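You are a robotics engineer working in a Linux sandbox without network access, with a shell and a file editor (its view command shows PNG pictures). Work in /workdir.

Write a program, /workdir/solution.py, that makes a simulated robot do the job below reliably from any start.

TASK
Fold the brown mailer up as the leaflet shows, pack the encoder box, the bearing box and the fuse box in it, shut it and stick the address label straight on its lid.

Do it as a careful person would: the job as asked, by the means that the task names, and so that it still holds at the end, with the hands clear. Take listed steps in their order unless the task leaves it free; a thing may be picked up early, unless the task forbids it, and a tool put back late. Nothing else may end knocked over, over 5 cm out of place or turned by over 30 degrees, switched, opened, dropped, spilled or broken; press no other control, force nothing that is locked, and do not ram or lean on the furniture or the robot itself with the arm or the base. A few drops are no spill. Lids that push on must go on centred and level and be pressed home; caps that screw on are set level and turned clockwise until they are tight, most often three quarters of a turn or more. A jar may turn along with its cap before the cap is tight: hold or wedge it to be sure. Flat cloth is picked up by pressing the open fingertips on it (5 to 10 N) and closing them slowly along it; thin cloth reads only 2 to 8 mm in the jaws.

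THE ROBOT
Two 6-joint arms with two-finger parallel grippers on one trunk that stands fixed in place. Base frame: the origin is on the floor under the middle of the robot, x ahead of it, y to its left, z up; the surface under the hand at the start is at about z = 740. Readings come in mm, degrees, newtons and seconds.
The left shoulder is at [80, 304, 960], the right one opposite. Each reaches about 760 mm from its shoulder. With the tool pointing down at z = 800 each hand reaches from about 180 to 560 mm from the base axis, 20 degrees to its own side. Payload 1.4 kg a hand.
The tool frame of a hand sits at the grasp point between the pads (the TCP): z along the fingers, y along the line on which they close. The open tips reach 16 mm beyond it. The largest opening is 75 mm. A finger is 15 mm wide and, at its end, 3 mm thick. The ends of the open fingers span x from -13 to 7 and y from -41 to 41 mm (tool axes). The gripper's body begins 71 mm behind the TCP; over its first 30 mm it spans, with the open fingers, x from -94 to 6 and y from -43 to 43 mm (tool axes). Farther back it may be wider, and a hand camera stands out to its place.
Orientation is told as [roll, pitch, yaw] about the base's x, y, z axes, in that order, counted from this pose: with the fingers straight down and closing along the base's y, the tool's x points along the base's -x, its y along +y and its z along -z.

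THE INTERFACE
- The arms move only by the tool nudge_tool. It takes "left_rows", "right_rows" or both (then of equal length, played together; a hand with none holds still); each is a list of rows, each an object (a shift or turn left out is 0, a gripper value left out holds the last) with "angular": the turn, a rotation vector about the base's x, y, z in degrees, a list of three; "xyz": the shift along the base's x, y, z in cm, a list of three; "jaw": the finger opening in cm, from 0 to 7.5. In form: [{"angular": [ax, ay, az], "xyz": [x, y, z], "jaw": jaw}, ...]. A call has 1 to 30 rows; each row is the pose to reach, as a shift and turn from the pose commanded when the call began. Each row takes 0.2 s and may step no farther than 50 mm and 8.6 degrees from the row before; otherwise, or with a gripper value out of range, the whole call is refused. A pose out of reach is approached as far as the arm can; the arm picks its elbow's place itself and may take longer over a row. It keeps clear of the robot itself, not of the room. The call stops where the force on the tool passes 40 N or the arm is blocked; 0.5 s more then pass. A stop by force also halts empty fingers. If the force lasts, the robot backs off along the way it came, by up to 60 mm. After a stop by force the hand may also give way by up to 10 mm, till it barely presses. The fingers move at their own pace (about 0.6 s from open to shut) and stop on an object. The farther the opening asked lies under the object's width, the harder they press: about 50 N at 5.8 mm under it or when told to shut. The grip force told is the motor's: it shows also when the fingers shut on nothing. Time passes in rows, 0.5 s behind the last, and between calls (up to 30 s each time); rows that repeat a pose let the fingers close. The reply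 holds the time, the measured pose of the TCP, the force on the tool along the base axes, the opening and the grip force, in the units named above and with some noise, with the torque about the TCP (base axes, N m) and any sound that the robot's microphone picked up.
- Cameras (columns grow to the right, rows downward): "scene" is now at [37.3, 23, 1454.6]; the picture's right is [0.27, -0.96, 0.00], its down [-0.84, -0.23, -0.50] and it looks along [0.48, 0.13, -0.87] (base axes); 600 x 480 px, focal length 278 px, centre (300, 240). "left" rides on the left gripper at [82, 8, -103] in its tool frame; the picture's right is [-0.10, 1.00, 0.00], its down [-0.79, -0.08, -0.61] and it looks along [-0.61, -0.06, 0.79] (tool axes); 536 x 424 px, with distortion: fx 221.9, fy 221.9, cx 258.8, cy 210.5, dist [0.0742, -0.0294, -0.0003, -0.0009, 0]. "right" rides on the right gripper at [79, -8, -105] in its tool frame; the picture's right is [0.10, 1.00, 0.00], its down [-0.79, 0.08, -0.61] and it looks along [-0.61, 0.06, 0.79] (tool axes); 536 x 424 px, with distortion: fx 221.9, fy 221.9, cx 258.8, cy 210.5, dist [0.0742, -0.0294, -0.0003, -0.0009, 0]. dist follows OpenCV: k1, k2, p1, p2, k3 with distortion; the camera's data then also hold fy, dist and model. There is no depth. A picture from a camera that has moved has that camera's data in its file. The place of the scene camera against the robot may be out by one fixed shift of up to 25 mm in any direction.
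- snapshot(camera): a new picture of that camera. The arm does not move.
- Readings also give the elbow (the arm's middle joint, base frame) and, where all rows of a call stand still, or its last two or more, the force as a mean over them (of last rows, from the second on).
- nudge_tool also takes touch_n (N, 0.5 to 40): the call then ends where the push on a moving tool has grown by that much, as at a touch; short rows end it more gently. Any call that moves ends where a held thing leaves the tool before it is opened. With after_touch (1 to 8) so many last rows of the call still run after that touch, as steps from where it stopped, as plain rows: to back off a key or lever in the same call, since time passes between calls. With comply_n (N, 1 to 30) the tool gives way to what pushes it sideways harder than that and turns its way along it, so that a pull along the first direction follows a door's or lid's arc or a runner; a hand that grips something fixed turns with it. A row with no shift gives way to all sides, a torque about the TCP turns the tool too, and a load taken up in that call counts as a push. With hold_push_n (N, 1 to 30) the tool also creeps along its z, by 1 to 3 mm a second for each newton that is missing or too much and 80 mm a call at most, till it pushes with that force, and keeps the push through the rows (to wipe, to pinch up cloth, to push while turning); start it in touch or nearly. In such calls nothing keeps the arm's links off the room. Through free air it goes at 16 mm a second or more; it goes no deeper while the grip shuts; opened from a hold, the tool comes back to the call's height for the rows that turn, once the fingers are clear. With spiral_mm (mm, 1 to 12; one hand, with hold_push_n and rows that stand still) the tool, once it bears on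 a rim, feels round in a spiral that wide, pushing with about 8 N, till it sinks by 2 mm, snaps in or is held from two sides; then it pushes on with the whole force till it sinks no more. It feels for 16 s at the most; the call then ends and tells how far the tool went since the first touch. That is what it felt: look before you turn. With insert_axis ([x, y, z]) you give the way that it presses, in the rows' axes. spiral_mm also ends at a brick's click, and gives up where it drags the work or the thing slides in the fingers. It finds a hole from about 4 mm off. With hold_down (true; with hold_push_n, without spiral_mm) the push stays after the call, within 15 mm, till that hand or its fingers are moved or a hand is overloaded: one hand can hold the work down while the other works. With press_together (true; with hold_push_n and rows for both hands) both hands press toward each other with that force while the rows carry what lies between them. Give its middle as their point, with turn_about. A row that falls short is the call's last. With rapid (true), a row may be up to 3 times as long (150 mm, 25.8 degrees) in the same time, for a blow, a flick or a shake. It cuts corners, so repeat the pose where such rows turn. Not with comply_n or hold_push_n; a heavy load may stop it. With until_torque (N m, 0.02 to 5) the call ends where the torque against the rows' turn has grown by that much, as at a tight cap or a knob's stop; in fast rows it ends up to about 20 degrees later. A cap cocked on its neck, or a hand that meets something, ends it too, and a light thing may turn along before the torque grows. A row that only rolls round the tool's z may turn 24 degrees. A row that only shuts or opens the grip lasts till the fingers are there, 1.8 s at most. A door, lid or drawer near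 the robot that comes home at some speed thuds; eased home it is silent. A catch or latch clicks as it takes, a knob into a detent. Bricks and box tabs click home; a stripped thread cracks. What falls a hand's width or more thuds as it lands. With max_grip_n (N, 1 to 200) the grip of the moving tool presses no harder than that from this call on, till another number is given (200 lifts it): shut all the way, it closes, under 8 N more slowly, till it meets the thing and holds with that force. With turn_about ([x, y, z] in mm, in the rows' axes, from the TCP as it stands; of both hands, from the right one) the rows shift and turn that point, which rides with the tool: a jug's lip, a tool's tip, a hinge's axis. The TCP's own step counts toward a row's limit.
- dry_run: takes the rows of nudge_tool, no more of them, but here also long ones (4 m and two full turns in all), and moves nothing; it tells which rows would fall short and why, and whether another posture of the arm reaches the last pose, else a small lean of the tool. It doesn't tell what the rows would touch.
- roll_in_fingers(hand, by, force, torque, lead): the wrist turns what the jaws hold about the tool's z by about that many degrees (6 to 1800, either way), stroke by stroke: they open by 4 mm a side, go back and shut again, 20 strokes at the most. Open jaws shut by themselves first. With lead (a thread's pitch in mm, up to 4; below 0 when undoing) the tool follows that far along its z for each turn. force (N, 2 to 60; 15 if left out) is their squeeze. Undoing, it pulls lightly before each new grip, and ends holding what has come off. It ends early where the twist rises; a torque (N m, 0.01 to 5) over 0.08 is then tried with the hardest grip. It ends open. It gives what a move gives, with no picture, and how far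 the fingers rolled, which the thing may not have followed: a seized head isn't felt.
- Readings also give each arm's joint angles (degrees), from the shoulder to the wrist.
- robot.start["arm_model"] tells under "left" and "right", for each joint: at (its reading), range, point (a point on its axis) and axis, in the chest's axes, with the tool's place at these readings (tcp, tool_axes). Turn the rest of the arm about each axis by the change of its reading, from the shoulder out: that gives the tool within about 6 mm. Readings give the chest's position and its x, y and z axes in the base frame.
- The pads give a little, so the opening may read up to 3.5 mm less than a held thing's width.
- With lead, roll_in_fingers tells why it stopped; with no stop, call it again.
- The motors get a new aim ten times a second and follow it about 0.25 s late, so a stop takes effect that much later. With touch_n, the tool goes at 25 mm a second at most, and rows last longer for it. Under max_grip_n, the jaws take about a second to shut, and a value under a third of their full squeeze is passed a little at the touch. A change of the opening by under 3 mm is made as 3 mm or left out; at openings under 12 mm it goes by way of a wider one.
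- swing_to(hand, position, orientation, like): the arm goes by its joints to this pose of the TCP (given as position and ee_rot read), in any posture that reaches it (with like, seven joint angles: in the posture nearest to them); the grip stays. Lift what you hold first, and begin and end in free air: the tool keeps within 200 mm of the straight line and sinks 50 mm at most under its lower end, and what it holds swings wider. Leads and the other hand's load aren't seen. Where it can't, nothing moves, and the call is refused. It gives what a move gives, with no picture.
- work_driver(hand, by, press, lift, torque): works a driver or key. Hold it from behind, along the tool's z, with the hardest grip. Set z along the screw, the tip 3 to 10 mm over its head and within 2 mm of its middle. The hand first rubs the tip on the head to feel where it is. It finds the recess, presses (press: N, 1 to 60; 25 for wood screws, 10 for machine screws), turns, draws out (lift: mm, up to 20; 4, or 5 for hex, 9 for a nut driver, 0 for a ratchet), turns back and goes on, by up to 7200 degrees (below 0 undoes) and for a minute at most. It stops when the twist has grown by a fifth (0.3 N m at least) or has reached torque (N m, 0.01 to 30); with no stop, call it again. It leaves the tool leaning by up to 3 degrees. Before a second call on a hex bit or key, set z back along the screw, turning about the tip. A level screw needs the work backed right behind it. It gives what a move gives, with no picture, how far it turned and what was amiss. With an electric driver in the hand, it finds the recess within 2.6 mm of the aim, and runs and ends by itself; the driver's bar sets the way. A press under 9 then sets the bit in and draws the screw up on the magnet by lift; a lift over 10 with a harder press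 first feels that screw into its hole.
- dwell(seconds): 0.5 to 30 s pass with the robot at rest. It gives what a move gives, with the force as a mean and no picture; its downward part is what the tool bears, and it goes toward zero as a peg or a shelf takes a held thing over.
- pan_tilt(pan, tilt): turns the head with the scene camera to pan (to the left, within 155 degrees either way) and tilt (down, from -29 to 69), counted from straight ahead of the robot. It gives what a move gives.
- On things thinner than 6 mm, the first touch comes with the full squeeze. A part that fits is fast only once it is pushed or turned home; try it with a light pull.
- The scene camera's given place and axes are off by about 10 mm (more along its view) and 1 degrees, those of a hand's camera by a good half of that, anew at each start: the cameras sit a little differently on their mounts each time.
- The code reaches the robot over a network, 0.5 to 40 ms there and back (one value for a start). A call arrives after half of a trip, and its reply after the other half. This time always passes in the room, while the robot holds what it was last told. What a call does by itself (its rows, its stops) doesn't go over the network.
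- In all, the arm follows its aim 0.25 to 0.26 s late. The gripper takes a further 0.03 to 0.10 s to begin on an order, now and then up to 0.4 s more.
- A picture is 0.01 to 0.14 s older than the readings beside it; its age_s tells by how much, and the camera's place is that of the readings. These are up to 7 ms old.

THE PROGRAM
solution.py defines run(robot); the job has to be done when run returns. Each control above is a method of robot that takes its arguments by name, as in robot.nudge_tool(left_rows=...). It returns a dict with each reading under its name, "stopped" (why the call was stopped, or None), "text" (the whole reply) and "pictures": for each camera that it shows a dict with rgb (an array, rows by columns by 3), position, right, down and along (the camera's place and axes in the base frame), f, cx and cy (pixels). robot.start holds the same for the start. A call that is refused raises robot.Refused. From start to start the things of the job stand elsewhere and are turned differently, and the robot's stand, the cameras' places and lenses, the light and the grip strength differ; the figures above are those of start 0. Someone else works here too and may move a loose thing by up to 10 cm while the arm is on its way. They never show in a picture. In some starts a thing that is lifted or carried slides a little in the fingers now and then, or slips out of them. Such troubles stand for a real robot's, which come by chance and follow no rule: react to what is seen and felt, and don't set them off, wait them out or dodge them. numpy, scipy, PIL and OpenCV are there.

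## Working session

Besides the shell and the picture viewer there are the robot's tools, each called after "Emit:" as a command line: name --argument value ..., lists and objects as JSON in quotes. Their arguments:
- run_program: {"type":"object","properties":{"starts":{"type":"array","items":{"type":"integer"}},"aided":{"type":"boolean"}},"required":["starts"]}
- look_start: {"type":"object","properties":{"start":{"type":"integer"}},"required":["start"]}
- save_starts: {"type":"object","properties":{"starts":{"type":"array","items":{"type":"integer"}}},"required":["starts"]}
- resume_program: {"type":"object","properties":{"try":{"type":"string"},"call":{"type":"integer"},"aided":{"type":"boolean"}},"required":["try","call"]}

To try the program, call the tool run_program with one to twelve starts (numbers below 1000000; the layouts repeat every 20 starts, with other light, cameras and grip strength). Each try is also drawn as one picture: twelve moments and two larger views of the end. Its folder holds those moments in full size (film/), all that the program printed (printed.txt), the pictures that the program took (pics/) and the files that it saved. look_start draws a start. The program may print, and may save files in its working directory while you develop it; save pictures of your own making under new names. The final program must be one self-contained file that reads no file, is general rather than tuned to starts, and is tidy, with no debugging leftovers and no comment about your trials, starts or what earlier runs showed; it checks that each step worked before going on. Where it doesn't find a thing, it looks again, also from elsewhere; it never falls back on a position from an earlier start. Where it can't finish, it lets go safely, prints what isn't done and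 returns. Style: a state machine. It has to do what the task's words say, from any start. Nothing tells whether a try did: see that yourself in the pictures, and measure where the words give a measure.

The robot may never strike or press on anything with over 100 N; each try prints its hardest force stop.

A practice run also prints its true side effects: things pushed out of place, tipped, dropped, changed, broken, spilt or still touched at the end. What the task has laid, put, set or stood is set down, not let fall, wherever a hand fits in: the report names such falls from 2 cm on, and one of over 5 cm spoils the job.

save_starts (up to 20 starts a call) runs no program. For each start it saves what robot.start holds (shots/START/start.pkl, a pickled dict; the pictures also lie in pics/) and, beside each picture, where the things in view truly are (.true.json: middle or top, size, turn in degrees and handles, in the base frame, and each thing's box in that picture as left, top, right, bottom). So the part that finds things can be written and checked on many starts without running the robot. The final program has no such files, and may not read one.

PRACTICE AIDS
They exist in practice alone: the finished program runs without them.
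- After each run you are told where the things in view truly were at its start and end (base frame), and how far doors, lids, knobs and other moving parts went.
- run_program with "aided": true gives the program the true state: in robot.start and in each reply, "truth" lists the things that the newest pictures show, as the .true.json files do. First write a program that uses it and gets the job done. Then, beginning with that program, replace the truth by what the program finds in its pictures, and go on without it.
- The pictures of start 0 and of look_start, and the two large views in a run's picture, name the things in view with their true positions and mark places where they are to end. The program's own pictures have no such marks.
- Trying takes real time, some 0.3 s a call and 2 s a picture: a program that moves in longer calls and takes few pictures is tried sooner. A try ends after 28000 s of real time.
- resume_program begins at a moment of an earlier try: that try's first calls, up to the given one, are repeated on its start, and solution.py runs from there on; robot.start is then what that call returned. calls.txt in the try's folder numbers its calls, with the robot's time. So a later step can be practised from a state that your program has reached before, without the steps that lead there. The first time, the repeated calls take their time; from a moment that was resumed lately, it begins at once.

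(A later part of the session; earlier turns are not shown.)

```bash
cd /workdir; cat src/a_geom.py src/b_motion.py
```

```text
import collections
import contextlib
import copy
import functools
import re

import cv2
import numpy as np
from scipy.sparse import coo_matrix
from scipy.sparse.csgraph import dijkstra
from scipy.spatial import ConvexHull
from scipy.spatial.distance import cdist
from scipy.spatial.transform import Rotation

X, Y, Z = np.eye(3)
SIDES = ("left", "right")


# ------------------------------------------------------------------ geometry

def unit(v):
    v = np.asarray(v, float)
    return v / np.linalg.norm(v, axis=-1, keepdims=True)


def turn(rotvec):
    """Matrix of a rotation vector in degrees."""
    return cv2.Rodrigues(np.radians(np.asarray(rotvec, float)))[0]


def rotvec(R):
    return Rotation.from_matrix(R).as_rotvec(degrees=True)


def wrap(deg, period=360.0):
    return (deg + period / 2) % period - period / 2


def cosd(deg):
    return np.cos(np.radians(deg))


def sind(deg):
    return np.sin(np.radians(deg))


class Pose:
    """A rigid frame: origin p (mm) and axes R (columns)."""

    def __init__(self, p=(0, 0, 0), R=np.eye(3)):
        self.p = np.array(p, float)
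        self.R = np.array(R, float)

    def __mul__(self, other):
        return Pose(self.p + self.R @ other.p, self.R @ other.R)

    def __call__(self, points):
        return np.asarray(points, float) @ self.R.T + self.p

    def inv(self):
        return Pose(-self.R.T @ self.p, self.R.T)

    def shifted(self, shift):
        return Pose(self.p + shift, self.R)

    def nudged(self, six):
        return Pose(self.p + six[:3], turn(six[3:6]) @ self.R)

    def minus(self, other):
        return np.r_[self.p - other.p, rotvec(self.R @ other.R.T)]

    def toward(self, other, share):
        return self.nudged(other.minus(self) * share)

    @property
    def yaw(self):
        return np.degrees(np.arctan2(self.R[1, 0], self.R[0, 0]))


def flat_pose(x, y, z, yaw):
    return Pose((x, y, z), turn(Z * yaw))


FINGERS_DOWN = np.diag([-1.0, 1.0, -1.0])


def from_rpy(rpy):
    return Rotation.from_euler("xyz", rpy, degrees=True).as_matrix() @ FINGERS_DOWN


def tool_axes(along, camera_side):
    """Tool axes with the fingers along one direction and the camera toward another."""
    z = unit(along)
    y = unit(np.cross(z, camera_side))
    return np.column_stack([np.cross(y, z), y, z])


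# ---------------------------------------------------------------- kinematics

JOINT_MIN = np.array([-148, -88, 15, -88, 2, -118.0])
JOINT_MAX = np.array([173, 118, 175, 88, 178, 118.0])
UPPER_ARM, FOREARM, WRIST = 264.0, np.array([245.0, 0, 60]), 74.0
WRIST_TO_TCP = np.array([44.0, 0, 166.3])
TOOL_AT_ZERO = np.array([[0, 0, 1], [0, 1, 0], [-1, 0, 0.0]])


class Linkage:
    """One arm's kinematics; joint angles in degrees as the robot reads them."""

    def __init__(self, side):
        self.sign = 1 if side == "right" else -1
        self.root = np.array([60.0, -300.0 * self.sign, 960.0])

    def chain(self, q):
        """The tool's pose, and a point and the axis of each joint."""
        s = self.sign
        R1 = turn(Z * s * q[0])
        R2 = R1 @ turn(Y * q[1])
        R3 = R2 @ turn(Y * (q[2] - 90))
        R4 = R3 @ turn(Y * q[3])
        R5 = R4 @ turn(Z * s * (90 - q[4]))
        R = R5 @ turn(X * s * q[5]) @ TOOL_AT_ZERO
        shoulder = self.root + 20 * R1[:, 0]
        elbow = shoulder + UPPER_ARM * R2[:, 2]
        bend = elbow + R3 @ FOREARM
        wrist = bend + WRIST * R4[:, 0]
        points = np.array([self.root, shoulder, elbow, bend, wrist, wrist])
        axes = np.array([s * Z, R1[:, 1], R1[:, 1], R1[:, 1], -s * R4[:, 2], s * R5[:, 0]])
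        return Pose(wrist + R @ WRIST_TO_TCP, R), points, axes

    def forward(self, q):
        return self.chain(q)[0]

    def spine(self, q):
        """Points along the arm from the shoulder to the end of the wrist's motor."""
        _, points, axes = self.chain(q)
        return np.vstack([points[1:5], points[4] - 45 * self.sign * axes[4]])

    def inverse(self, pose):
        """Joint angles for a pose, or a stack of poses; beyond reach the elbow's angle comes out under its limit."""
        x, y, up = np.moveaxis(pose.p - pose.R @ WRIST_TO_TCP - self.root, -1, 0)
        azimuth = np.degrees(np.arctan2(y, x))
        along, across = pose.R[..., 2], pose.R[..., 0]
        ahead = lambda v: v[..., 0] * cosd(azimuth) + v[..., 1] * sind(azimuth)
        aside = lambda v: v[..., 1] * cosd(azimuth) - v[..., 0] * sind(azimuth)
        swing = np.degrees(np.arcsin(np.clip(aside(along), -1, 1)))
        pitch = wrap(np.degrees(np.arctan2(-along[..., 2], ahead(along))) - 90) + 90
        out = np.hypot(x, y) - 20 - WRIST * cosd(pitch)
        up = up + WRIST * sind(pitch)
        fore = np.linalg.norm(FOREARM)
        c = (out ** 2 + up ** 2 - UPPER_ARM ** 2 - fore ** 2) / (2 * UPPER_ARM * fore)
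        bend = np.arccos(np.clip(c, -1, 1))
        q2 = np.degrees(np.arctan2(out, up) - np.arctan2(fore * np.sin(bend), UPPER_ARM + fore * np.cos(bend)))
        q3 = np.degrees(bend + np.arctan2(FOREARM[2], FOREARM[0]))
        forward = ahead(across) * cosd(pitch) - across[..., 2] * sind(pitch)
        upward = ahead(across) * sind(pitch) + across[..., 2] * cosd(pitch)
        roll = np.degrees(np.arctan2(aside(across) * cosd(swing) - forward * sind(swing), -upward))
        s = self.sign
        return np.stack([s * azimuth, q2, q3 - 100 * np.maximum(c - 1, 0), pitch - q2 - q3 + 90, 90 - s * swing, s * roll], -1)

    def jacobian(self, q):
        """Metres of the TCP per radian of each joint."""
        pose, points, axes = self.chain(q)
        return np.cross(axes, (pose.p - points) / 1000).T


@functools.cache
def hand_parts(width):
    """The hand as convex clouds of points in its tool's axes: two fingers, body, wrist and camera."""
    block = lambda xs, ys, zs: np.array([(x, y, z) for x in xs for y in ys for z in zs], float)
    finger = np.vstack([block((-9, 7), (0, 3), (16,)), block((-32, 7), (0, 6), (-14,)), block((-75, 7), (0, 25), (-53, -70))])
    return [(finger + Y * width / 2) * [1, s, 1] for s in (-1, 1)] + [
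        block((-94, -44, 8), (-44, 0, 44), (-60, -101)), block((-80, -8), (-36, 36), (-101, -200)),
        block((60, 110), (-30, 30), (-90, -135))]


@functools.cache
def hand_faces(width):
    """The planes that bound each of the hand's parts."""
    return [np.unique(ConvexHull(part).equations.round(3), axis=0) for part in hand_parts(width)]


def hand_gap(pose, width, points):
    """How far each point lies from the hand, at the least."""
    local = (points - pose.p) @ pose.R
    return np.min([(local @ faces[:, :3].T + faces[:, 3]).max(1) for faces in hand_faces(round(width))], 0)


def segment_gap(a, b, points):
    along = np.clip((points - a) @ (b - a) / ((b - a) @ (b - a)), 0, 1)
    return np.linalg.norm(points - a - along[:, None] * (b - a), axis=1)


def hand_cloud(width):
    """Points all over the hand."""
    parts = hand_parts(width)
    return np.vstack([((part[:, None] + part) / 2)[np.triu_indices(len(part))] for part in parts])


BULK = np.vstack(hand_parts(60)[2:])
BULK_LEVEL = np.where(np.arange(len(BULK)) >= len(BULK) - len(hand_parts(60)[-1]), 855, 900)


def trunk_gap(bulk):
    """How far a hand, given by its BULK points along the last axis but one, keeps off the robot's shelf and shoulders."""
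    x, y, z = np.moveaxis(bulk, -1, 0)
    return np.min([np.maximum(x - 165, z - BULK_LEVEL), x - 70, np.hypot(x - 60, np.abs(y) - 300) - 85], 0).min(-1)

# -------------------------------------------------------------------- motion

PLAY = np.array([0.42, 0.6, 0.95, 1.27, 1.03, 0.82])     # degrees by which friction holds each joint back
PLAY_PER_LOAD = np.array([0.0, 0.1, 0.0, 0.0, 0.0, 0.0])
DROOP = np.array([0.0, -0.25, -0.08, 0.0, 0.0, 0.0])
STIFFNESS = np.array([80.0, 80, 80, 10, 10, 10])         # N m per radian
BACKLASH = np.array([0.18, 0.01, 0.0, 0.02, 0.06, 0.03])
FLEX = 0.07                                              # the links' give, as a share of the motors'
SAG = np.array([0.0, 0.06, 0.03, 0.35, 0.5, 0.1])        # degrees per N m of the arm's own weight
MASSES = np.array([1.5, 1.0, 0.45, 0.4, 0.75])
MOST_STRAIN = 80.0                                       # mm by which a command may lie beyond what the hand touches
ROW_MM, ROW_DEG, MAX_ROWS = 48.0, 8.3, 30

# What calibration finds for each arm: joint offsets, the shift and turn of its root, those of its camera.
USUAL_ERRORS = np.r_[np.zeros(10), -0.93, np.zeros(7)]
ERROR_SPREAD = np.r_[1, 0.4, 0.4, 4, 2, 4, 15, 8, 8, 0.25, 0.25, 0.25, 5, 5, 5, 0.5, 0.5, 0.5]


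class Trouble(Exception):
    """Something went wrong that looking again and trying anew may mend."""


class Step:
    """One row of a hand's path: true pose, opening (mm) and the force (N) to press with."""

    def __init__(self, pose, jaw=None, push=None):
        self.pose, self.jaw, self.push = pose, jaw, np.zeros(3) if push is None else push


class Arm:
    def __init__(self, side, reading):
        self.side = side
        self.link = Linkage(side)
        self.errors = USUAL_ERRORS.copy()
        self.read(reading)
        self.command = self.link.forward(self.q)
        self.mount = self.command.inv() * View(reading["pictures"][side]).pose
        self.white = np.ones(3)
        self.load = np.zeros((0, 3))        # points on what the hand carries, in its tool's axes
        self.heading, self.stopped = np.zeros(6), False
        self.goal = self.pose
        self.jaw = self.width

    def read(self, reading):
        get = lambda name: reading[f"{self.side}_{name}"]
        self.q = self.link.inverse(Pose(get("position"), from_rpy(get("ee_rot"))))
        self.force = np.array(get("ft_force"))
        self.width = get("grip_width")
        self.squeeze = get("gripper_force")

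    def weight(self, q):
        """The torque (N m) of the arm's own weight at each joint."""
        pose, points, axes = self.link.chain(q)
        centres = np.vstack([(points[1:5] + points[2:]) / 2, pose([-35, 0, -95])])
        torques = np.cross((centres - points[:, None]) / 1000, -9.81 * Z) @ axes[..., None]
        return np.triu(torques[..., 0], -1) @ MASSES

    def root(self, errors):
        R = turn(errors[9:12])
        return Pose(self.link.root + errors[6:9] - R @ self.link.root, R)

    def tool(self, joints, errors):
        return self.root(errors) * self.link.forward(joints + errors[:6])

    def camera(self, joints, errors):
        return self.tool(joints, errors) * self.mount.nudged(errors[12:])

    @property
    def joints(self):
        """The joint readings with what the gears and links give way."""
        lead = self.link.inverse(self.command) - self.q
        return self.q + SAG * self.weight(self.q) - BACKLASH * np.clip(lead / PLAY, -1, 1) - FLEX * lead

    @property
    def pose(self):
        return self.tool(self.joints, self.errors)

    def joints_for(self, pose):
        q = self.link.inverse(self.root(self.errors).inv() * pose) - self.errors[:6]
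        return q - SAG * self.weight(q)

    def margin(self, pose):
        """Degrees left to the nearest joint limit, for a pose or a stack of poses; below zero it is out of reach."""
        root = self.root(self.errors).inv()
        q = self.link.inverse(Pose(root(pose.p), root.R @ pose.R)) - self.errors[:6]
        return np.minimum(q - JOINT_MIN, JOINT_MAX - q).min(-1)

    def solids(self):
        """The hand and the forearm as convex clouds of points."""
        pose, spine = self.pose, self.link.spine(self.q)
        cube = np.array([(x, y, z) for x in (-1, 1) for y in (-1, 1) for z in (-1, 1)]) * 42
        links = [np.vstack([a + cube, b + cube]) for a, b in zip(spine, spine[1:])]
        return [pose(part) for part in hand_parts(round(self.width))] + links

    def commands(self, steps):
        """Poses to command so that the joints, held back by friction, follow the steps."""
        q, poses = self.q.copy(), []
        for step in steps:
            wanted = self.joints_for(step.pose)
            moving = np.abs(wanted - q) > 0.2
            self.heading = np.where(moving, np.sign(wanted - q), 0.7 * self.heading)
            q = np.where(moving, wanted, q)
            J = self.link.jacobian(wanted)
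            torque = J.T @ step.push
            torque /= max(1, 1000 * np.linalg.norm(J @ (torque / STIFFNESS)) / MOST_STRAIN)
            play = PLAY + PLAY_PER_LOAD * np.abs(torque - self.weight(wanted))
            aim = wanted + DROOP + self.heading * BACKLASH + (1 + FLEX) * (self.heading * play + np.degrees(torque / STIFFNESS))
            poses.append(self.link.forward(np.clip(aim, JOINT_MIN + 0.5, JOINT_MAX - 0.5)))
        return poses


def line(start, end, mm=40.0, deg=7.0, jaw=None, push=None):
    """Steps along a straight line."""
    d = end.minus(start)
    n = int(max(1, np.ceil(np.linalg.norm(d[:3]) / mm), np.ceil(np.linalg.norm(d[3:]) / deg)))
    return [Step(start.nudged(d * (i + 1) / n), jaw, push) for i in range(n)]


class Route:
    """The shortest way for a hand between two poses that keeps off the obstacles, by way of some trial poses."""

    MARGIN = 20.0

    def __init__(self, arm, start, end, width, end_width, obstacles, table):
        self.arm, self.obstacles, self.table = arm, obstacles, table
        self.ends = [(pose, w, min(self.gap(pose, w), self.MARGIN)) for pose, w in ((start, width), (end, end_width))]
        nodes = [start, end] + [pose for pose in self.trials(start, end) if self.gap(pose, max(width, end_width)) > 5]
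        places, axes = np.array([n.p for n in nodes]), np.array([n.R for n in nodes])
        angles = np.degrees(np.arccos(np.clip((np.einsum("aij,bij->ab", axes, axes) - 1) / 2, -1, 1)))
        cost = np.hypot(np.linalg.norm(places - places[:, None], axis=-1), 4 * angles) + 30
        known = set()
        while True:
            before, path = dijkstra(cost, indices=0, return_predecessors=True)[1], [1]
            while path[0]:
                path.insert(0, before[path[0]])
            fresh = set(zip(path, path[1:])) - known
            if not fresh or len(known) > 400:
                break
            for a, b in fresh:
                cost[a, b] += self.penalty(nodes[a], nodes[b], end_width if a else max(width, end_width * (b == 1)))
            known |= fresh
        self.poses = [nodes[i] for i in path]

    def trials(self, start, end):
        chance = np.random.default_rng(0)
        poses = [pose.shifted(way * far) for pose in (start, end) for way in (Z, -pose.R[:, 2]) for far in (45, 100, 170)]
        for _ in range(60):
            pose = start.toward(end, chance.uniform())
            pose.p += chance.normal(0, 90, 3)
            pose.p[2] = chance.uniform(830, 1030)
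            poses.append(pose.nudged(np.r_[0, 0, 0, chance.normal(0, 10, 3)]))
        return poses

    def gap(self, pose, width):
        """The least room around the hand, its load and the forearm; a joint near its limit counts as little room."""
        points, radii = self.obstacles[:, :3], self.obstacles[:, 3]
        spine = self.arm.link.spine(self.arm.link.inverse(pose))[1:]
        gaps = [segment_gap(a, b, points) - 36 for a, b in zip(spine, spine[1:])] + [hand_gap(pose, width, points)]
        hand = pose(np.vstack(hand_parts(round(width)) + [self.arm.load]))
        if len(self.arm.load):
            gaps.append(cdist(pose(self.arm.load), points).min(0))
        return min((np.min(gaps, 0) - radii).min(), hand[:, 2].min() - TABLE - CARD, self.table.clearance(hand).min(),
                   trunk_gap(pose(BULK)) + self.MARGIN, 5 * self.arm.margin(pose) + self.MARGIN)

    def penalty(self, a, b, width):
        for step in line(a, b, 20, 8)[::-1]:
            wanted = min([self.MARGIN] + [room + 0.2 * np.linalg.norm(step.pose.p - pose.p) for pose, _, room in self.ends])
            lack = wanted - 2 - self.gap(step.pose, width)
            if lack > 0:
                return 2000 + 100 * max(lack, *(wanted - self.gap(s.pose, width) for s in line(a, b, 45, 15)))
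        return 0


class Rig:
    """Both arms, moved by true poses."""

    def __init__(self, robot):
        self.robot = robot
        self.arms = {side: Arm(side, robot.start) for side in SIDES}
        self.left, self.right = self.arms["left"], self.arms["right"]
        self.reply = robot.start
        self.mailer, self.table, self.clicks = None, None, 0
        self.white, self.head = np.ones(3), None        # the scene camera's colour of the table, and its true pose

    def take(self, reply):
        self.reply = reply
        self.clicks += "heard: click" in reply["text"]
        for arm in self.arms.values():
            arm.read(reply)

    def play(self, paths, settle=0, **options):
        """Runs {arm: steps} together, the shorter path waiting at its end, then rests for some rows."""
        count = max(len(steps) for steps in paths.values()) + settle
        tracks = {}
        for arm, steps in paths.items():
            aims = list(zip(arm.commands(steps), (step.jaw for step in steps)))
            tracks[arm] = [(arm.command, None)] + aims + aims[-1:] * (count - len(steps))
            arm.goal = steps[-1].pose
        rows = []
        for i in range(count):
            gaps = [track[i + 1][0].minus(track[i][0]) for track in tracks.values()]
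            parts = int(max(max(np.linalg.norm(g[:3]) / ROW_MM, np.linalg.norm(g[3:]) / ROW_DEG) for g in gaps)) + 1
            for k in range(1, parts + 1):
                rows.append({arm: (track[i][0].toward(track[i + 1][0], k / parts), track[i + 1][1])
                             for arm, track in tracks.items()})
        while rows:
            done = self.send(rows[:MAX_ROWS], options)
            if not done:
                raise Trouble(f"a move was cut short ({self.reply['stopped'] or 'out of reach'})")
            rows = self.bridge(rows[done:])

    def bridge(self, rows):
        """The rows, led in from where the hands are commanded now."""
        if not rows:
            return rows
        gaps = [pose.minus(arm.command) for arm, (pose, _) in rows[0].items()]
        parts = int(max(max(np.linalg.norm(g[:3]) / ROW_MM, np.linalg.norm(g[3:]) / ROW_DEG) for g in gaps)) + 1
        return [{arm: (arm.command.toward(pose, k / parts), None) for arm, (pose, _) in rows[0].items()}
                for k in range(1, parts)] + rows

    def send(self, rows, options):
        """One call; returns how many rows are done, or 0 if it was stopped by anything but a giving grip."""
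        arguments = dict(options)
        for arm in rows[0]:
            sent = arguments[f"{arm.side}_rows"] = []
            for row in rows:
                pose, jaw = row[arm]
                d = pose.minus(arm.command)
                sent.append({"xyz": (d[:3] / 10).tolist(), "angular": d[3:].tolist()})
                if jaw is not None:
                    sent[-1]["jaw"] = jaw / 10
                    arm.jaw = jaw
        self.take(self.robot.nudge_tool(**arguments))
        stop = self.reply["stopped"] or ""
        whole = not stop and "short" not in self.reply["text"]
        gave = re.search(r"row (\d+).*left the tool", stop)
        for arm in self.arms.values() if stop else rows[0]:
            arm.command = rows[-1][arm][0] if whole else arm.link.forward(arm.q)
            arm.stopped |= not whole
            if not whole and not gave:
                arm.goal = arm.pose
        return len(rows) if whole else max(int(gave.group(1)) - 1, 1) if gave else 0

    def resync(self, arm):
        """After a stop the robot sets its own command: finds it again by rocking the joints in free air."""
        middle, misses = arm.link.inverse(arm.command), []
        for sway in (-2.5, 2.5):
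            aim = middle + sway * np.array([0.5, -0.8, 1, -1, 1, 1])
            halfway = arm.command.toward(arm.link.forward(aim), 0.5)
            self.send([{arm: (pose, None)} for pose in [halfway] + [arm.link.forward(aim)] * 3], {})
            misses.append(arm.q + DROOP - aim)
        arm.command = arm.link.forward(aim + np.mean(misses, 0))
        arm.goal, arm.stopped = arm.pose, False

    def go(self, arm, pose, settle=0, **how):
        self.play({arm: line(arm.goal, pose, **how)}, settle)

    def wait(self, seconds):
        self.take(self.robot.dwell(seconds=seconds))

    def expect(self, arm, least, most):
        """Checks by their opening that the fingers hold what they should."""
        if not least <= arm.width <= most:
            raise Trouble(f"the {arm.side} hand holds {arm.width:.0f} mm instead of {least:.0f} to {most:.0f}")

    def other(self, arm):
        return self.left if arm is self.right else self.right

    def obstacles(self, arm):
        """Points that a hand must keep off, each with a radius."""
        other = self.other(arm)
        spine = other.link.spine(other.q)
        links = np.vstack([np.linspace(a, b, 6) for a, b in zip(spine, spine[1:])])
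        clouds = [(self.mailer.skin(), CARD / 2), (other.pose(hand_cloud(round(other.width))), 8), (links, 50)]
        return np.vstack([np.c_[cloud, np.full(len(cloud), radius)] for cloud, radius in clouds])

    def reach(self, arm, pose, jaw=None, settle=0):
        """Through free air to a pose."""
        width = arm.width if jaw is None else jaw
        ways = Route(arm, arm.goal, pose, arm.width, width, self.obstacles(arm), self.table).poses
        steps = line(*ways[:2]) if len(ways) > 2 else []
        for a, b in list(zip(ways, ways[1:]))[len(ways) > 2:]:
            steps += [Step(a, jaw)] + line(a, b, jaw=jaw)
        self.play({arm: steps}, settle)

    def look(self, arm):
        """A picture from a hand's camera, placed by the calibration, with the arms masked out."""
        view = View(self.robot.snapshot(camera=arm.side)["pictures"][arm.side], arm.white)
        view.pose, view.joints = arm.camera(arm.joints, arm.errors), arm.joints
        for solid in arm.solids()[:3] + self.other(arm).solids():
            view.hide(solid, 5)
        return view

    def overview(self):
        """A picture from the scene camera, with the arms masked out."""
        view = View(self.robot.snapshot(camera="scene")["pictures"]["scene"], self.white)
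        view.pose = self.head or view.pose
        for solid in self.left.solids() + self.right.solids():
            view.hide(solid, 3 if self.head else 10)
        return view
```

```bash
cd /workdir; cat src/f_work.py
```

```text
# ------------------------------------------------------- working on the card

TIP = np.array([1.0, 0, 16])        # the middle of the fingers' ends
OUTER, INNER = 1, -1
CRACKED, EAR_TURNED = 7, 38         # the least angles at which a cracked flap and a folded ear rest
CREASE = 0.6                        # N mm with which each millimetre of a crease resists


def ray(angle):
    """The direction of a flap that is bent by this angle, as (inward, up)."""
    return np.array([-cosd(angle), sind(angle)])


def blend(keys, rows):
    """Rows of numbers that lead evenly from each key to the next."""
    keys = np.array(keys, float)
    return [a + (b - a) * (i + 1) / rows for a, b in zip(keys, keys[1:]) for i in range(rows)]


class Bench:
    """One hand's work across a crease of the mailer, told as (inward, up) from a point on the crease.

    The fingers close in that plane. The hand is the one whose camera then faces the robot."""

    def __init__(self, rig, mailer, hinge, out, camera_side, tilt=0.0):
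        self.rig, self.origin, self.tilt = rig, mailer.pose([*hinge, -CARD / 2]), tilt
        self.axes = np.array([-mailer.pose.R @ out, Z])
        self.camera_side = mailer.pose.R @ camera_side
        self.arm, self.other = (rig.left, rig.right)[::1 if np.cross(out, camera_side)[2] > 0 else -1]

    def hand(self, at, lean, width=0.0, pad=OUTER):
        """The tool's pose with one pad's end at a point and the hand's top leaning outward."""
        R = tool_axes(np.array([sind(lean), -cosd(lean)]) @ self.axes, self.camera_side) @ turn(-Y * self.tilt)
        middle = np.asarray(at) + pad * width / 2 * np.array([cosd(lean), sind(lean)])
        return Pose(self.origin + middle @ self.axes - R @ TIP, R)

    def pad(self, pad):
        """Where one pad's end is now."""
        pose = self.arm.pose
        across = self.axes @ pose.R[:, 1]
        return self.axes @ (pose(TIP) - self.origin) - pad * self.arm.width / 2 * across * np.sign(across[0])

    def step(self, at, lean, width=0.0, pad=OUTER, jaw=None, push=(0, 0)):
        return Step(self.hand(at, lean, width, pad), jaw, np.asarray(push, float) @ self.axes)

    def play(self, steps, settle=1, **options):
        return self.rig.play({self.arm: steps}, settle, **options)

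    def enter(self, step, drop=30, jaw=0):
        above = step.pose.shifted(Z * drop)
        self.rig.reach(self.arm, above, jaw)
        self.play(line(above, step.pose, mm=12))

    def rise(self, height=40):
        self.play(line(self.arm.goal, self.arm.goal.shifted(Z * height), mm=20), 0)

    def hold(self, inward, lean, aside=0.0, force=18):
        """The other hand presses the card down with its closed fingers, leaning away."""
        pose = self.hand((inward, CARD / 2), -lean).shifted(self.camera_side * aside)
        press(self.rig, self.other, pose(TIP), pose.R, force)

    def let_go(self):
        let_go(self.rig, self.other)

    def crack(self, length, width, tilt=42, force=22):
        """Breaks a flat crease: one pad takes the flap's edge, the other presses inside the crease, the hand tips inward."""
        table = -CARD / 2
        outer = lambda gap, lean=7, up=0, **how: self.step((-length - gap, table + up), lean, width, **how)
        self.enter(outer(8, up=12), jaw=width)
        self.play(line(self.arm.goal, outer(8).pose, mm=5) + [outer(8, push=(0, -3))]
                  + [outer(gap, push=(2.5, -2.5)) for gap in (4, 0, -3, -4)])
        gap = -length - self.pad(OUTER)[0]
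        self.play([outer(gap, lean, push=(0, -force * k)) for lean, k in ((5, 0.15), (3, 0.2), (2.3, 0.35), (2.3, 0.5))])
        at = np.array([self.pad(INNER)[0], CARD / 2])
        inner = lambda lean, width, k, jaw=None, off=(0, 0): self.step(at + off, lean, width, INNER, jaw, (0, -force * k))
        self.play([inner(2.3, width, 0.7, width - 4), inner(1.3, width - 1, 1), inner(0.3, width - 1, 1),
                   inner(-0.7, width - 2, 1, width - 11)], 2, max_grip_n=8)
        at[0], held = self.pad(INNER)[0], self.arm.width
        self.play([inner(-lean, held, 1) for lean in np.linspace(3, tilt, round(tilt / 3.5))])
        loose = min(self.arm.width + 3.5, 75)
        self.play([inner(-tilt, self.arm.width, 0.35)], 0)
        self.play([inner(-tilt, loose, 0.2, loose), inner(-tilt, loose, 0, off=(0, 2)), inner(-tilt, loose, 0, off=(-2, 6))]
                  + [inner(-tilt + 4 * i, loose, 0, off=(-2 - 2 * i, 6 + 13 * i)) for i in (1, 2, 3)], 0, max_grip_n=200)

    def behind(self, angle, radius, lean, push=0.0, base=(0, 0)):
        """The closed fingers' ends on the back of a flap."""
        at = base + ray(angle) * radius - ray(angle + 90) * (CARD / 2 + 3)
        return self.step(np.maximum(at, [-999, 2.5]), lean, jaw=0, push=ray(angle + 90) * push)

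    def sweep(self, keys, crease, rows=5):
        """Turns a cracked flap with the closed fingers; the keys are (angle, radius, lean)."""
        self.enter(self.behind(*keys[0]))
        rows = np.array([keys[0]] + blend(keys, rows))
        self.play([self.behind(*row, 1.2 * CREASE * crease / row[1] * (row[0] > last[0])) for last, row in zip(rows, rows[1:])])


def bench_for(rig, mailer, flap):
    """The bench at a flap's crease, the flap's length and the opening that spans it."""
    kind, s = flap if isinstance(flap, tuple) else (flap, 1)
    hinge, out, camera_side, length, width = {
        "inner": ((s * INNER_HINGE, -24), s * X, s * Y, 71.3, 74),
        "tuck": ((-15, TUCK_HINGE), Y, -X, 65.9, 70),
        "wall": ((-30, s * HALF_DEPTH), s * Y, -X, 72.5, 75)}[kind]
    return Bench(rig, mailer, hinge, out, camera_side), length, width


def crack(rig, mailer, flap):
    bench, length, width = bench_for(rig, mailer, flap)
    bench.arm = rig.left
    bench.crack(length, width, 27 if "inner" in flap else 42)


def raise_back(rig, mailer):
    """Gets under the cracked tuck flap and lifts the lid by it, which bends the back wall's crease."""
    bench = Bench(rig, mailer, (-15, HALF_DEPTH), Y, -X)
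    bench.hold(74, 42)
    bench.sweep([(0, 245, 40), (0, 204, 40), (20, 209, 40), (50, 209, 42), (80, 185, 42), (105, 130, 40), (131, 105, 36)], 170)
    bench.play([bench.behind(*row) for row in blend([(131, 105, 36), (90, 130, 42), (58, 190, 42), (48, 240, 42)], 3)], 0)
    bench.let_go()


def raise_front(rig, mailer, top=116):
    bench = bench_for(rig, mailer, ("wall", -1))[0]
    bench.hold(48, 18)
    bench.sweep([(0, 90, 40), (0, 60, 40), (45, 58, 42), (85, 56, 42), (top, 56, 36)], 170)
    bench.play([bench.behind(*row) for row in blend([(top, 56, 36), (80, 58, 42), (45, 66, 42), (35, 90, 42)], 3)], 0)
    bench.rise()
    bench.let_go()


def side_bench(rig, mailer, s, aside=0.0):
    return Bench(rig, mailer, (s * HALF_LENGTH, aside), s * X, s * Y)


def ear_path(mailer, s, e):
    """The steps that bring the closed fingers behind an ear, turn it inward and take them away again."""
    ear, wall = ("ear", s, e), ("wall", e)
    outward, behind_wall = mailer.pose.R @ (s * X), mailer.pose.R @ (e * Y)
    R = tool_axes(-sind(41) * outward - cosd(41) * Z, Z)

    def behind(angle, radius=29, gap=0.0, load=1.0):
        risen = load * np.interp(angle, (0, 18, 60, 105), (0, 1, 0.8, 0.1)) * (36 if s < 0 else np.clip(78 - mailer[wall], 0, 30))
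        frame = mailer.bent({wall: mailer[wall] + risen, ear: angle}).frame(ear)
        normal = frame.R[:, 2]
        gap += CARD + np.abs(normal @ R[:, :2]) @ [8, 3]
        at = frame([s * (EAR_HINGE + radius), e * (HALF_DEPTH + 38), -gap])
        return Step(Pose(at - R @ TIP, R), 0, 1.5 * load * min(angle / 15, 1) * normal)

    start = behind(0, 32).pose.shifted(24 * behind_wall)
    beside = start.shifted(40 * outward + 25 * Z)
    off = behind(50, 30, 6, 0.3).pose
    return ([Step(beside)] + line(beside, start, mm=15),
            line(start, behind(0).pose, mm=10) + [behind(angle) for angle in (5, 9, 14, 18, 21, *np.linspace(25, 112, 13))],
            [behind(angle, load=0.6) for angle in (95, 78, 60)] + line(off, off.shifted(45 * outward + 25 * Z), mm=18))


def fold_ear(rig, mailer, s, e):
    """Pokes an ear of the leaning front or back wall inward from behind; the wall rises under the push."""
    entry, push, back = ear_path(mailer, s, e)
    rig.reach(rig.left, entry[0].pose, 0)
    rig.play({rig.left: entry[1:]}, 1)
    rig.play({rig.left: push}, 1)
    rig.play({rig.left: back})


def curl_side(rig, mailer, s):
    """Lifts a side by its cracked inner wall, then pushes it over just behind its top, which breaks that crease too.

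    The finger slides toward the top only while the side is slack: under load it would fold the inner wall alone."""
    bench = side_bench(rig, mailer, s, 5 * s)

    def behind(outer, top, inner, radius, width=0.0, force=0.0):
        angle = outer + top + inner
        normal = ray(angle + 90)
        at = WALL * ray(outer) + 7 * ray(outer + top) + radius * ray(angle) - normal * (1.5 + 3 * abs(sind(angle + 43)))
        return bench.step(np.maximum(at, [-999, 1.5]), 43, width, INNER, width, normal * force)

    lift = [(0, 0, 0, 88, 0, 0), (0, 0, 0, 60, 0, 0), (15, 4, 15, 58, 0, 0.4), (42, 6, 19, 58, 0, 0.5), (74, 8, 22, 59, 0, 0.6)]
    deeper = [lift[-1], (44, 0, 10, 55, 0, 0), (46, 0, 10, 19, 0, 0)]
    over = [deeper[-1], (66, 3, 13, 19, 20, 0.3), (87, 5, 17, 20, 46, 0.5), (99, 9, 22, 22, 48, 0.5)]
    bench.enter(behind(*lift[0]))
    for keys in (lift, deeper, over):
        bench.play([behind(*row) for row in blend(keys, 4)])
    down = [(24, 92, 43, 48), (39, 78, 35, 54), (34, 62, 20, 46), (31, 47, 10, 38)]
    for keys in zip(down, down[1:]):
        bench.play([bench.step((inward, up), lean, width, INNER, width) for inward, up, lean, width in blend(keys, 3)])
    return bench


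def seat_tab(bench):
    """Pinches the doubled wall until its tab stands over the slot and strokes it down; tells whether it clicked."""
    on = lambda up, width, push=0, inward=-1.5: bench.step((inward, up), 0, width, jaw=width, push=(0, -push))
    bench.play([on(12, 32, inward=-4), on(12, 26, inward=-3), on(12, 21), on(15, 16), on(19, 16)])
    clicks = bench.rig.clicks
    for width in (9, 10, 8, 9, 7, 9):
        clicked = bench.rig.clicks > clicks
        bench.play([on(up, width, push) for up, push in ((19, 1), (16, 2), (13, 3), (9, 4), (6, 5))], 2)
        bench.play([on(up, 16) for up in (10, 14, 19)])
        if clicked:
            break
    return bench.rig.clicks > clicks


def wall_grip(s, camera_side):
    """The tool's pose, in the mailer's frame, with the fingers on either side of a locked side wall."""
    R = tool_axes(-Z, camera_side * Y)
    return Pose([s * (HALF_LENGTH - 0.5), 0, 45] - R @ TIP, R)


def take_wall(rig, arm, pose, push=0.0):
    rig.reach(arm, pose.shifted(45 * Z), 40)
    rig.play({arm: line(arm.goal, pose, mm=14) + [Step(pose, 20), Step(pose, 14)]})
    rig.play({arm: [Step(pose, 0)]}, 2, max_grip_n=25)
    rig.expect(arm, 0.5, 14)
    if push:
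        rig.play({arm: [Step(arm.pose, push=-Z * push)]}, 1)


def leave_wall(rig, arm):
    pose = arm.pose
    rig.play({arm: [Step(pose)] + [Step(pose, 34)] * 2 + line(pose, pose.shifted(45 * Z), mm=18)}, max_grip_n=200)


@contextlib.contextmanager
def holding_for_side(rig, mailer, s):
    """The right hand holds the mailer while the left works on a side: by its floor at first, later by the finished side."""
    if s < 0:
        side_bench(rig, mailer, s).hold(158, 25, aside=33)
        yield
        let_go(rig, rig.right)
    else:
        take_wall(rig, rig.right, mailer.pose * wall_grip(-s, 1), 8)
        yield
        leave_wall(rig, rig.right)


def prepare_side(rig, mailer, s):
    """Turns a side's ears in and cracks the crease of its inner wall, as far as that is still to do."""
    with holding_for_side(rig, mailer, s):
        for e in (-1, 1):
            if mailer["ear", s, e] < EAR_TURNED:
                fold_ear(rig, mailer, s, e)
        if mailer["inner", s] < CRACKED:
            crack(rig, mailer, ("inner", s))


def roll_side(rig, mailer, s):
    with holding_for_side(rig, mailer, s):
        bench = curl_side(rig, mailer, s)
        seat_tab(bench)
        bench.play([bench.step((-1.5, up), 0, 30, jaw=30) for up in (19, 30, 50, 70, 100)], 0)


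def leaning(mailer, back, right=0.0, camera_side=-X):
    """Tool axes with the hand's top leaning toward the mailer's back and its right."""
    return mailer.pose.R @ tool_axes(-np.array([np.tan(np.radians(right)), np.tan(np.radians(back)), 1]), camera_side)


def touch(frame, point, R, face=-1, gap=0.0, push=0.0):
    """The step that brings the closed fingers' ends onto a panel's outer (-1) or inner (1) face."""
    gap += CARD / 2 + np.abs(frame.R[:, 2] @ R[:, :2]) @ [8, 3]
    return Step(Pose(frame([*point, face * gap - CARD / 2]) - R @ TIP, R), 0, -face * push * frame.R[:, 2])


def press(rig, arm, point, R, force, drop=25):
    """Sets the closed fingers down on a point and keeps them pressed there."""
    pose = Pose(point - R @ TIP, R)
    rig.reach(arm, pose.shifted(Z * drop), 0)
    steps = line(arm.goal, pose.shifted(Z * 12), mm=20) + line(pose.shifted(Z * 12), pose.shifted(-3 * Z), mm=8)
    rig.play({arm: steps + [Step(steps[-1].pose, push=-Z * force * k) for k in (0.5, 1)]}, 1)


def let_go(rig, arm, height=30):
    pose = arm.pose
    rig.play({arm: [Step(pose)] + line(pose, pose.shifted(Z * height), mm=20)})


def set_walls(rig, mailer):
    """Pushes the back and front walls upright against each other, until the ears snap under the side walls' tops."""
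    def on(e, angle, push=0.0, gap=0.0, radius=55):
        frame = mailer.bent({("wall", e): angle}).frame(("wall", e))
        return touch(frame, (-30, e * (HALF_DEPTH + radius)), leaning(mailer, e * 44), gap=gap, push=push)

    left, right = rig.left, rig.right
    press(rig, right, mailer.pose([-30, 18, 0]), leaning(mailer, -36), 18)
    start = on(1, mailer["wall", 1]).pose
    rig.reach(left, start.shifted(mailer.pose.R @ [0, 70, 0]), 0)
    rig.go(left, start, mm=15)
    rig.play({left: [on(1, a, 3) for a in np.linspace(mailer["wall", 1], 78, 5)] + [on(1, 85, push) for push in (3, 5, 7, 8)]}, 2)
    rig.play({left: [on(1, 90, 1), on(1, 90)]}, 1)
    let_go(rig, right, 30)
    rig.reach(right, on(-1, mailer["wall", -1] - 10, radius=95).pose, 0)
    rig.go(right, on(-1, mailer["wall", -1] - 5).pose, mm=12)
    rig.play({right: [on(-1, a, 2) for a in np.linspace(mailer["wall", -1], 78, 6)]}, 1)
    rig.play({arm: [on(e, angle, push) for push in (3, 5, 7, 8)] for arm, e, angle in ((left, 1, 90), (right, -1, 85))}, 2)
    rig.play({arm: [on(e, 90, gap=gap) for gap in (0, 12, 30, 50)] for arm, e in ((left, 1), (right, -1))})


def front_grip(s, lean=18.0):
    """The tool's pose, in the mailer's frame, with the fingers on either side of the upright front wall near one end."""
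    R = tool_axes([-s * sind(lean), 0, -cosd(lean)], s * X)
    return Pose([s * 30, -HALF_DEPTH, 50] - R @ TIP, R)


def fold_wing(rig, mailer, s):
    """Folds a wing of the upright lid right over, so that it springs back no farther than square."""
    arm = rig.right if s > 0 else rig.left

    def behind(angle, give, radius, back, out, gap, push):
        frame = mailer.bent({"lid": mailer["lid"] + give, ("wing", s): angle}).frame(("wing", s))
        return touch(frame, (s * (WING_HINGE + radius), LID_HINGE + 48), leaning(mailer, back, s * out, -s * X), gap=gap, push=push)

    over = [(0, 0, 48, 6, 40, 20, 0), (0, 0, 48, 6, 40, 0, 0), (25, 8, 49, 4, 42, 0, 1.8), (65, 5, 49, 0, 44, 0, 1.8),
            (105, -2, 48, -8, 47, 0, 1.3), (145, -6, 45, -21, 50, 0, 1.2), (176, -14, 42, -28, 50, 0, 1.7)]
    back = [(140, -4, 46, -15, 49, 0, 0), (80, 0, 48, 0, 45, 8, 0)]
    start = behind(*over[0]).pose
    take_wall(rig, rig.other(arm), mailer.pose * front_grip(-s), 2)
    rig.reach(arm, start.shifted(-30 * start.R[:, 2]), 0)
    rig.go(arm, start, mm=15)
    rig.play({arm: [behind(*row) for row in blend(over, 4)]}, 6)
    rig.play({arm: [behind(*row) for row in blend(over[-1:] + back, 4)]})
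    rig.go(arm, arm.goal.shifted(-35 * arm.goal.R[:, 2]))
    leave_wall(rig, rig.other(arm))


def open_lid(rig, mailer, most=-80):
    """Hooks the tuck flap from the side and bends the lid back."""
    def hook(angle, gap=0.0, push=0.0):
        frame = mailer.bent({"lid": angle, "tuck": mailer["tuck"] + max(angle - mailer["lid"], -25) / 5}).frame("tuck")
        R = leaning(mailer, np.interp(angle, (-60, 0), (0, -12)), np.interp(angle, (-60, 0), (-25, -42)))
        return touch(frame, (-40, TUCK_HINGE + 32), R, 1, gap, push)

    start = hook(mailer["lid"], 20).pose
    take_wall(rig, rig.right, mailer.pose * front_grip(1), 2)
    rig.reach(rig.left, start.shifted(-50 * start.R[:, 2]), 0)
    rig.play({rig.left: line(rig.left.goal, start, mm=15) + [hook(a, push=1) for a in np.linspace(mailer["lid"], most, 14)]}, 1)
    rig.play({rig.left: [hook(a) for a in np.linspace(most, -30, 6)]})
    rig.go(rig.left, rig.left.goal.shifted(40 * Z))
    leave_wall(rig, rig.right)


def bend_tuck(rig, mailer, lid=-108, most=122):
    """Takes the tuck flap by its edge and leads it down behind the box, which bends both its crease and the lid's."""
    def on(lid, tuck, width, beyond=0.0):
        frame = mailer.bent({"lid": lid, "tuck": tuck}).frame("tuck")
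        R = frame.R @ tool_axes([sind(35), -cosd(35), 0], -X)
        return Step(Pose(frame([0, TUCK_HINGE + 40, -CARD / 2]) - R @ (TIP + Z * beyond), R), width)

    start = mailer["lid"], mailer["tuck"]
    take_wall(rig, rig.right, mailer.pose * front_grip(1), 2)
    rig.reach(rig.left, on(*start, 50, 45).pose, 50)
    rig.play({rig.left: line(rig.left.goal, on(*start, 50).pose, mm=15) + [on(*start, 14)] * 2})
    rig.play({rig.left: [on(*start, 0)]}, 2, max_grip_n=20)
    rig.play({rig.left: [on(*row, 0) for row in blend([start, (lid, most)], 14)]}, 1)
    rig.wait(10)
    rest = 0.6 * (lid + 15), 0.6 * (most - 15)
    rig.play({rig.left: [on(*row, 0) for row in blend([(lid, most), rest], 8)]})
    rig.play({rig.left: [on(*rest, 40)] * 2 + line(on(*rest, 40).pose, on(*rest, 40, 45).pose, mm=20)}, max_grip_n=200)
    leave_wall(rig, rig.right)


def ease_wing(rig, mailer, s, to=88):
    """Pushes a wing that stands too far in back out; from that side it hardly springs."""
    def on(angle, gap=0.0, push=0.0):
        frame = mailer.bent({("wing", s): angle}).frame(("wing", s))
        return touch(frame, (s * (WING_HINGE + 48), LID_HINGE + 50), leaning(mailer, -10, 15 * s), 1, gap, push)

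    arm, angle = rig.left, mailer["wing", s]
    rig.reach(arm, on(angle, 15).pose.shifted(40 * Z), 0)
    rig.go(arm, on(angle, 15).pose, mm=15)
    rig.play({arm: [on(angle, 5)] + [on(a, push=0.6) for a in np.linspace(angle, to, 4)]}, 2)
    rig.play({arm: [on(angle, 8)] + line(on(angle, 8).pose, on(angle, 8).pose.shifted(40 * Z))})


def shut(rig, mailer):
    """Closes the lid with the fingers astride it and the tuck flap, which they keep bent till it is behind the front wall."""
    bench = Bench(rig, mailer, (0, HALF_DEPTH), Y, -X, 28)
    ridge = lambda lid: np.array([0, WALL]) + (TUCK_HINGE - LID_HINGE) * ray(90 + lid)
    on_lid = lambda lid: ridge(lid) - 36 * ray(90 + lid) + CARD / 2 * ray(lid)

    def astride(lid, tuck, push=0.0, alone=1, gap=0.0):
        on_tuck = ridge(lid) + 40 * ray(90 + lid + tuck) + (CARD / 2 + gap) * ray(lid + tuck)
        span = on_tuck - on_lid(lid)
        lean = min(np.degrees(np.arctan2(span[1], span[0])), np.interp(lid, (-60, -10), (20, 36)))
        width = min(np.linalg.norm(span) + 25 * alone, 70)
        return bench.step(on_tuck, lean, width, INNER, width, push * ray(180 + lid + tuck * alone))

    def atop(lid, push, lean, width):
        return bench.step(on_lid(lid), lean, width, OUTER, width, push * ray(180 + lid))

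    start = mailer["lid"], mailer["tuck"], 0, 1
    rig.reach(bench.arm, astride(*start, 20).pose, astride(*start).jaw)
    bench.play([astride(*start, 20), astride(*start, 10)])
    over = [start, (-35, 74, 1.5, 1), (-20, 90, 2.5, 1), (-12, 108, 3, 1), (-8, 120, 3.5, 1), (-4, 124, 0.3, 0),
            (15, 124, 0, 0), (36, 124, 0, 0), (48, 124, 0.3, 0), (60, 122, 0.5, 0)]
    for keys in zip(over, over[1:]):
        bench.play([astride(*row) for row in blend(keys, 4)])
    home = [(60, 0.5, -26, 42), (63, 2, -20, 50), (67, 2.5, -10, 62), (74, 2.5, 0, 74), (84, 3, 0, 74), (90, 4, 0, 74)]
    for keys in zip(home, home[1:]):
        bench.play([atop(*row) for row in blend(keys, 3)])
    bench.play([atop(90, 8, 0, 74)], 2)
    bench.rise(60)


# ------------------------------------------------- the boxes and the label

STACK = np.array([0.0, 3, 0])                   # where the boxes go in the mailer
LID_TOP, LABEL_AT = WALL - 1, (20.0, -2.0)


def box_grip(lean, height):
    """The tool's pose, in a box's frame, across its width with the hand's top leaning toward the camera's side."""
    R = tool_axes([sind(lean), 0, -cosd(lean)], -X)
    return Pose(Z * height - R @ TIP, R)


def take_box(rig, box, pose):
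    arm, width = rig.left, box.size[1]
    rig.go(arm, pose.shifted(24 * Z), settle=1, mm=10, jaw=75)
    rig.go(arm, pose, settle=1, mm=4)
    rig.play({arm: [Step(pose, width + 6)] * 2})
    rig.play({arm: [Step(pose, 0)]}, 3, max_grip_n=15)
    rig.expect(arm, width - 6, width + 3)
    arm.load = pose.inv()(box.pose(np.mgrid[-1:1:5j, -1:1:3j, 0:2:2j].reshape(3, -1).T * box.size / 2))
    rig.go(arm, pose.shifted(40 * Z), mm=15)


def leave_box(rig, pose, width, room, height):
    """Lowers the box that the left hand holds to a pose, opens by so much room and rises."""
    arm = rig.left
    rig.expect(arm, width - 6, width + 3)
    rig.play({arm: line(arm.goal, pose.shifted(Z * 20), mm=15) + line(pose.shifted(Z * 20), pose, mm=5)}, 2)
    arm.load = np.zeros((0, 3))
    rig.play({arm: [Step(pose, min(width + room, 75))] * 2 + line(pose, pose.shifted(Z * height), mm=12)}, max_grip_n=200)


def pack(rig, mailer, grip, width, level):
    """Takes the held box over the left wall and sets it on the stack; at the floor the walls keep the hand a little short."""
    pose = mailer.pose * Pose(STACK + Z * (level - 1 if level else 8)) * grip
    above = mailer.pose * Pose(STACK + Z * 100) * grip
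    beside = above.shifted(mailer.pose.R @ [-190, -20, 5])
    rig.reach(rig.left, beside)
    rig.go(rig.left, above, mm=30, settle=1)
    leave_box(rig, pose, width, 5, above.p[2] - pose.p[2])
    rig.go(rig.left, beside)


def label_grip(tilt, camera_side):
    """The tool's pose, in the label's frame, with the fingers on either face of its free end."""
    R = tool_axes([0, sind(tilt), -cosd(tilt)], camera_side * X)
    return Pose([0, -21, 1] - R @ TIP, R)


def take_label(rig, label, camera_side):
    arm, pose = rig.right, label.pose * label_grip(40, camera_side)
    rig.reach(arm, pose.shifted(-40 * pose.R[:, 2]), 36)
    rig.go(arm, pose, mm=10, settle=1)
    rig.play({arm: [Step(pose, width) for width in (20, 10, 0)]}, 3)
    rig.go(arm, pose.shifted(label.pose.R @ [0, -20, 60]), mm=8, settle=1)


def lay_label(rig, mailer, camera_side):
    """Sets the label's far end on the lid and lays it down; the left hand holds it there while the right one slips off."""
    R = mailer.pose.R @ label_grip(48, camera_side).R

    def at(v, up, width=0.0):
        tips = [LABEL_AT[0], LABEL_AT[1] + v + cosd(48) * width / 2, LID_TOP + up + sind(48) * width / 2]
        return Step(Pose(mailer.pose(tips) - R @ TIP, R), width)

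    arm = rig.right
    rig.reach(arm, at(-4, 65).pose, settle=1)
    for angle in (45, 40, 34, 26, 16, 6):
        rig.go(arm, at(36 - 57 * cosd(angle), 57 * sind(angle)).pose, settle=1, mm=4)
    press(rig, rig.left, mailer.pose([LABEL_AT[0], LABEL_AT[1] + 17, LID_TOP]), leaning(mailer, 18, -25), 5)
    rig.play({arm: [at(-21, 6, width) for width in (5, 10, 14)]}, 2)
    rig.go(arm, at(-66, 6, 14).pose, mm=4)
    rig.go(arm, arm.goal.shifted(Z * 40))
    let_go(rig, rig.left)


def smooth_label(rig, mailer, middle=LABEL_AT):
    """Presses the label on, spot by spot."""
    R = leaning(mailer, 0, -25)
    spots = [(0, 0), (0, -24), (-17, -26), (17, -26), (17, 0), (-17, 0), (-17, 26), (0, 26), (17, 26)]
    poses = [Pose(mailer.pose([*np.add(middle, spot), LID_TOP + 3]) - R @ TIP, R) for spot in spots]
    rig.reach(rig.left, poses[0].shifted(30 * Z), 0)
    for pose in poses:
        steps = [Step(pose.shifted(Z * up), push=-Z * push) for up, push in ((12, 0), (12, 0), (3, 0), (-2, 3), (-2, 6), (-2, 6), (3, 0), (12, 0))]
        rig.play({rig.left: steps})
    rig.go(rig.left, poses[-1].shifted(40 * Z))
```

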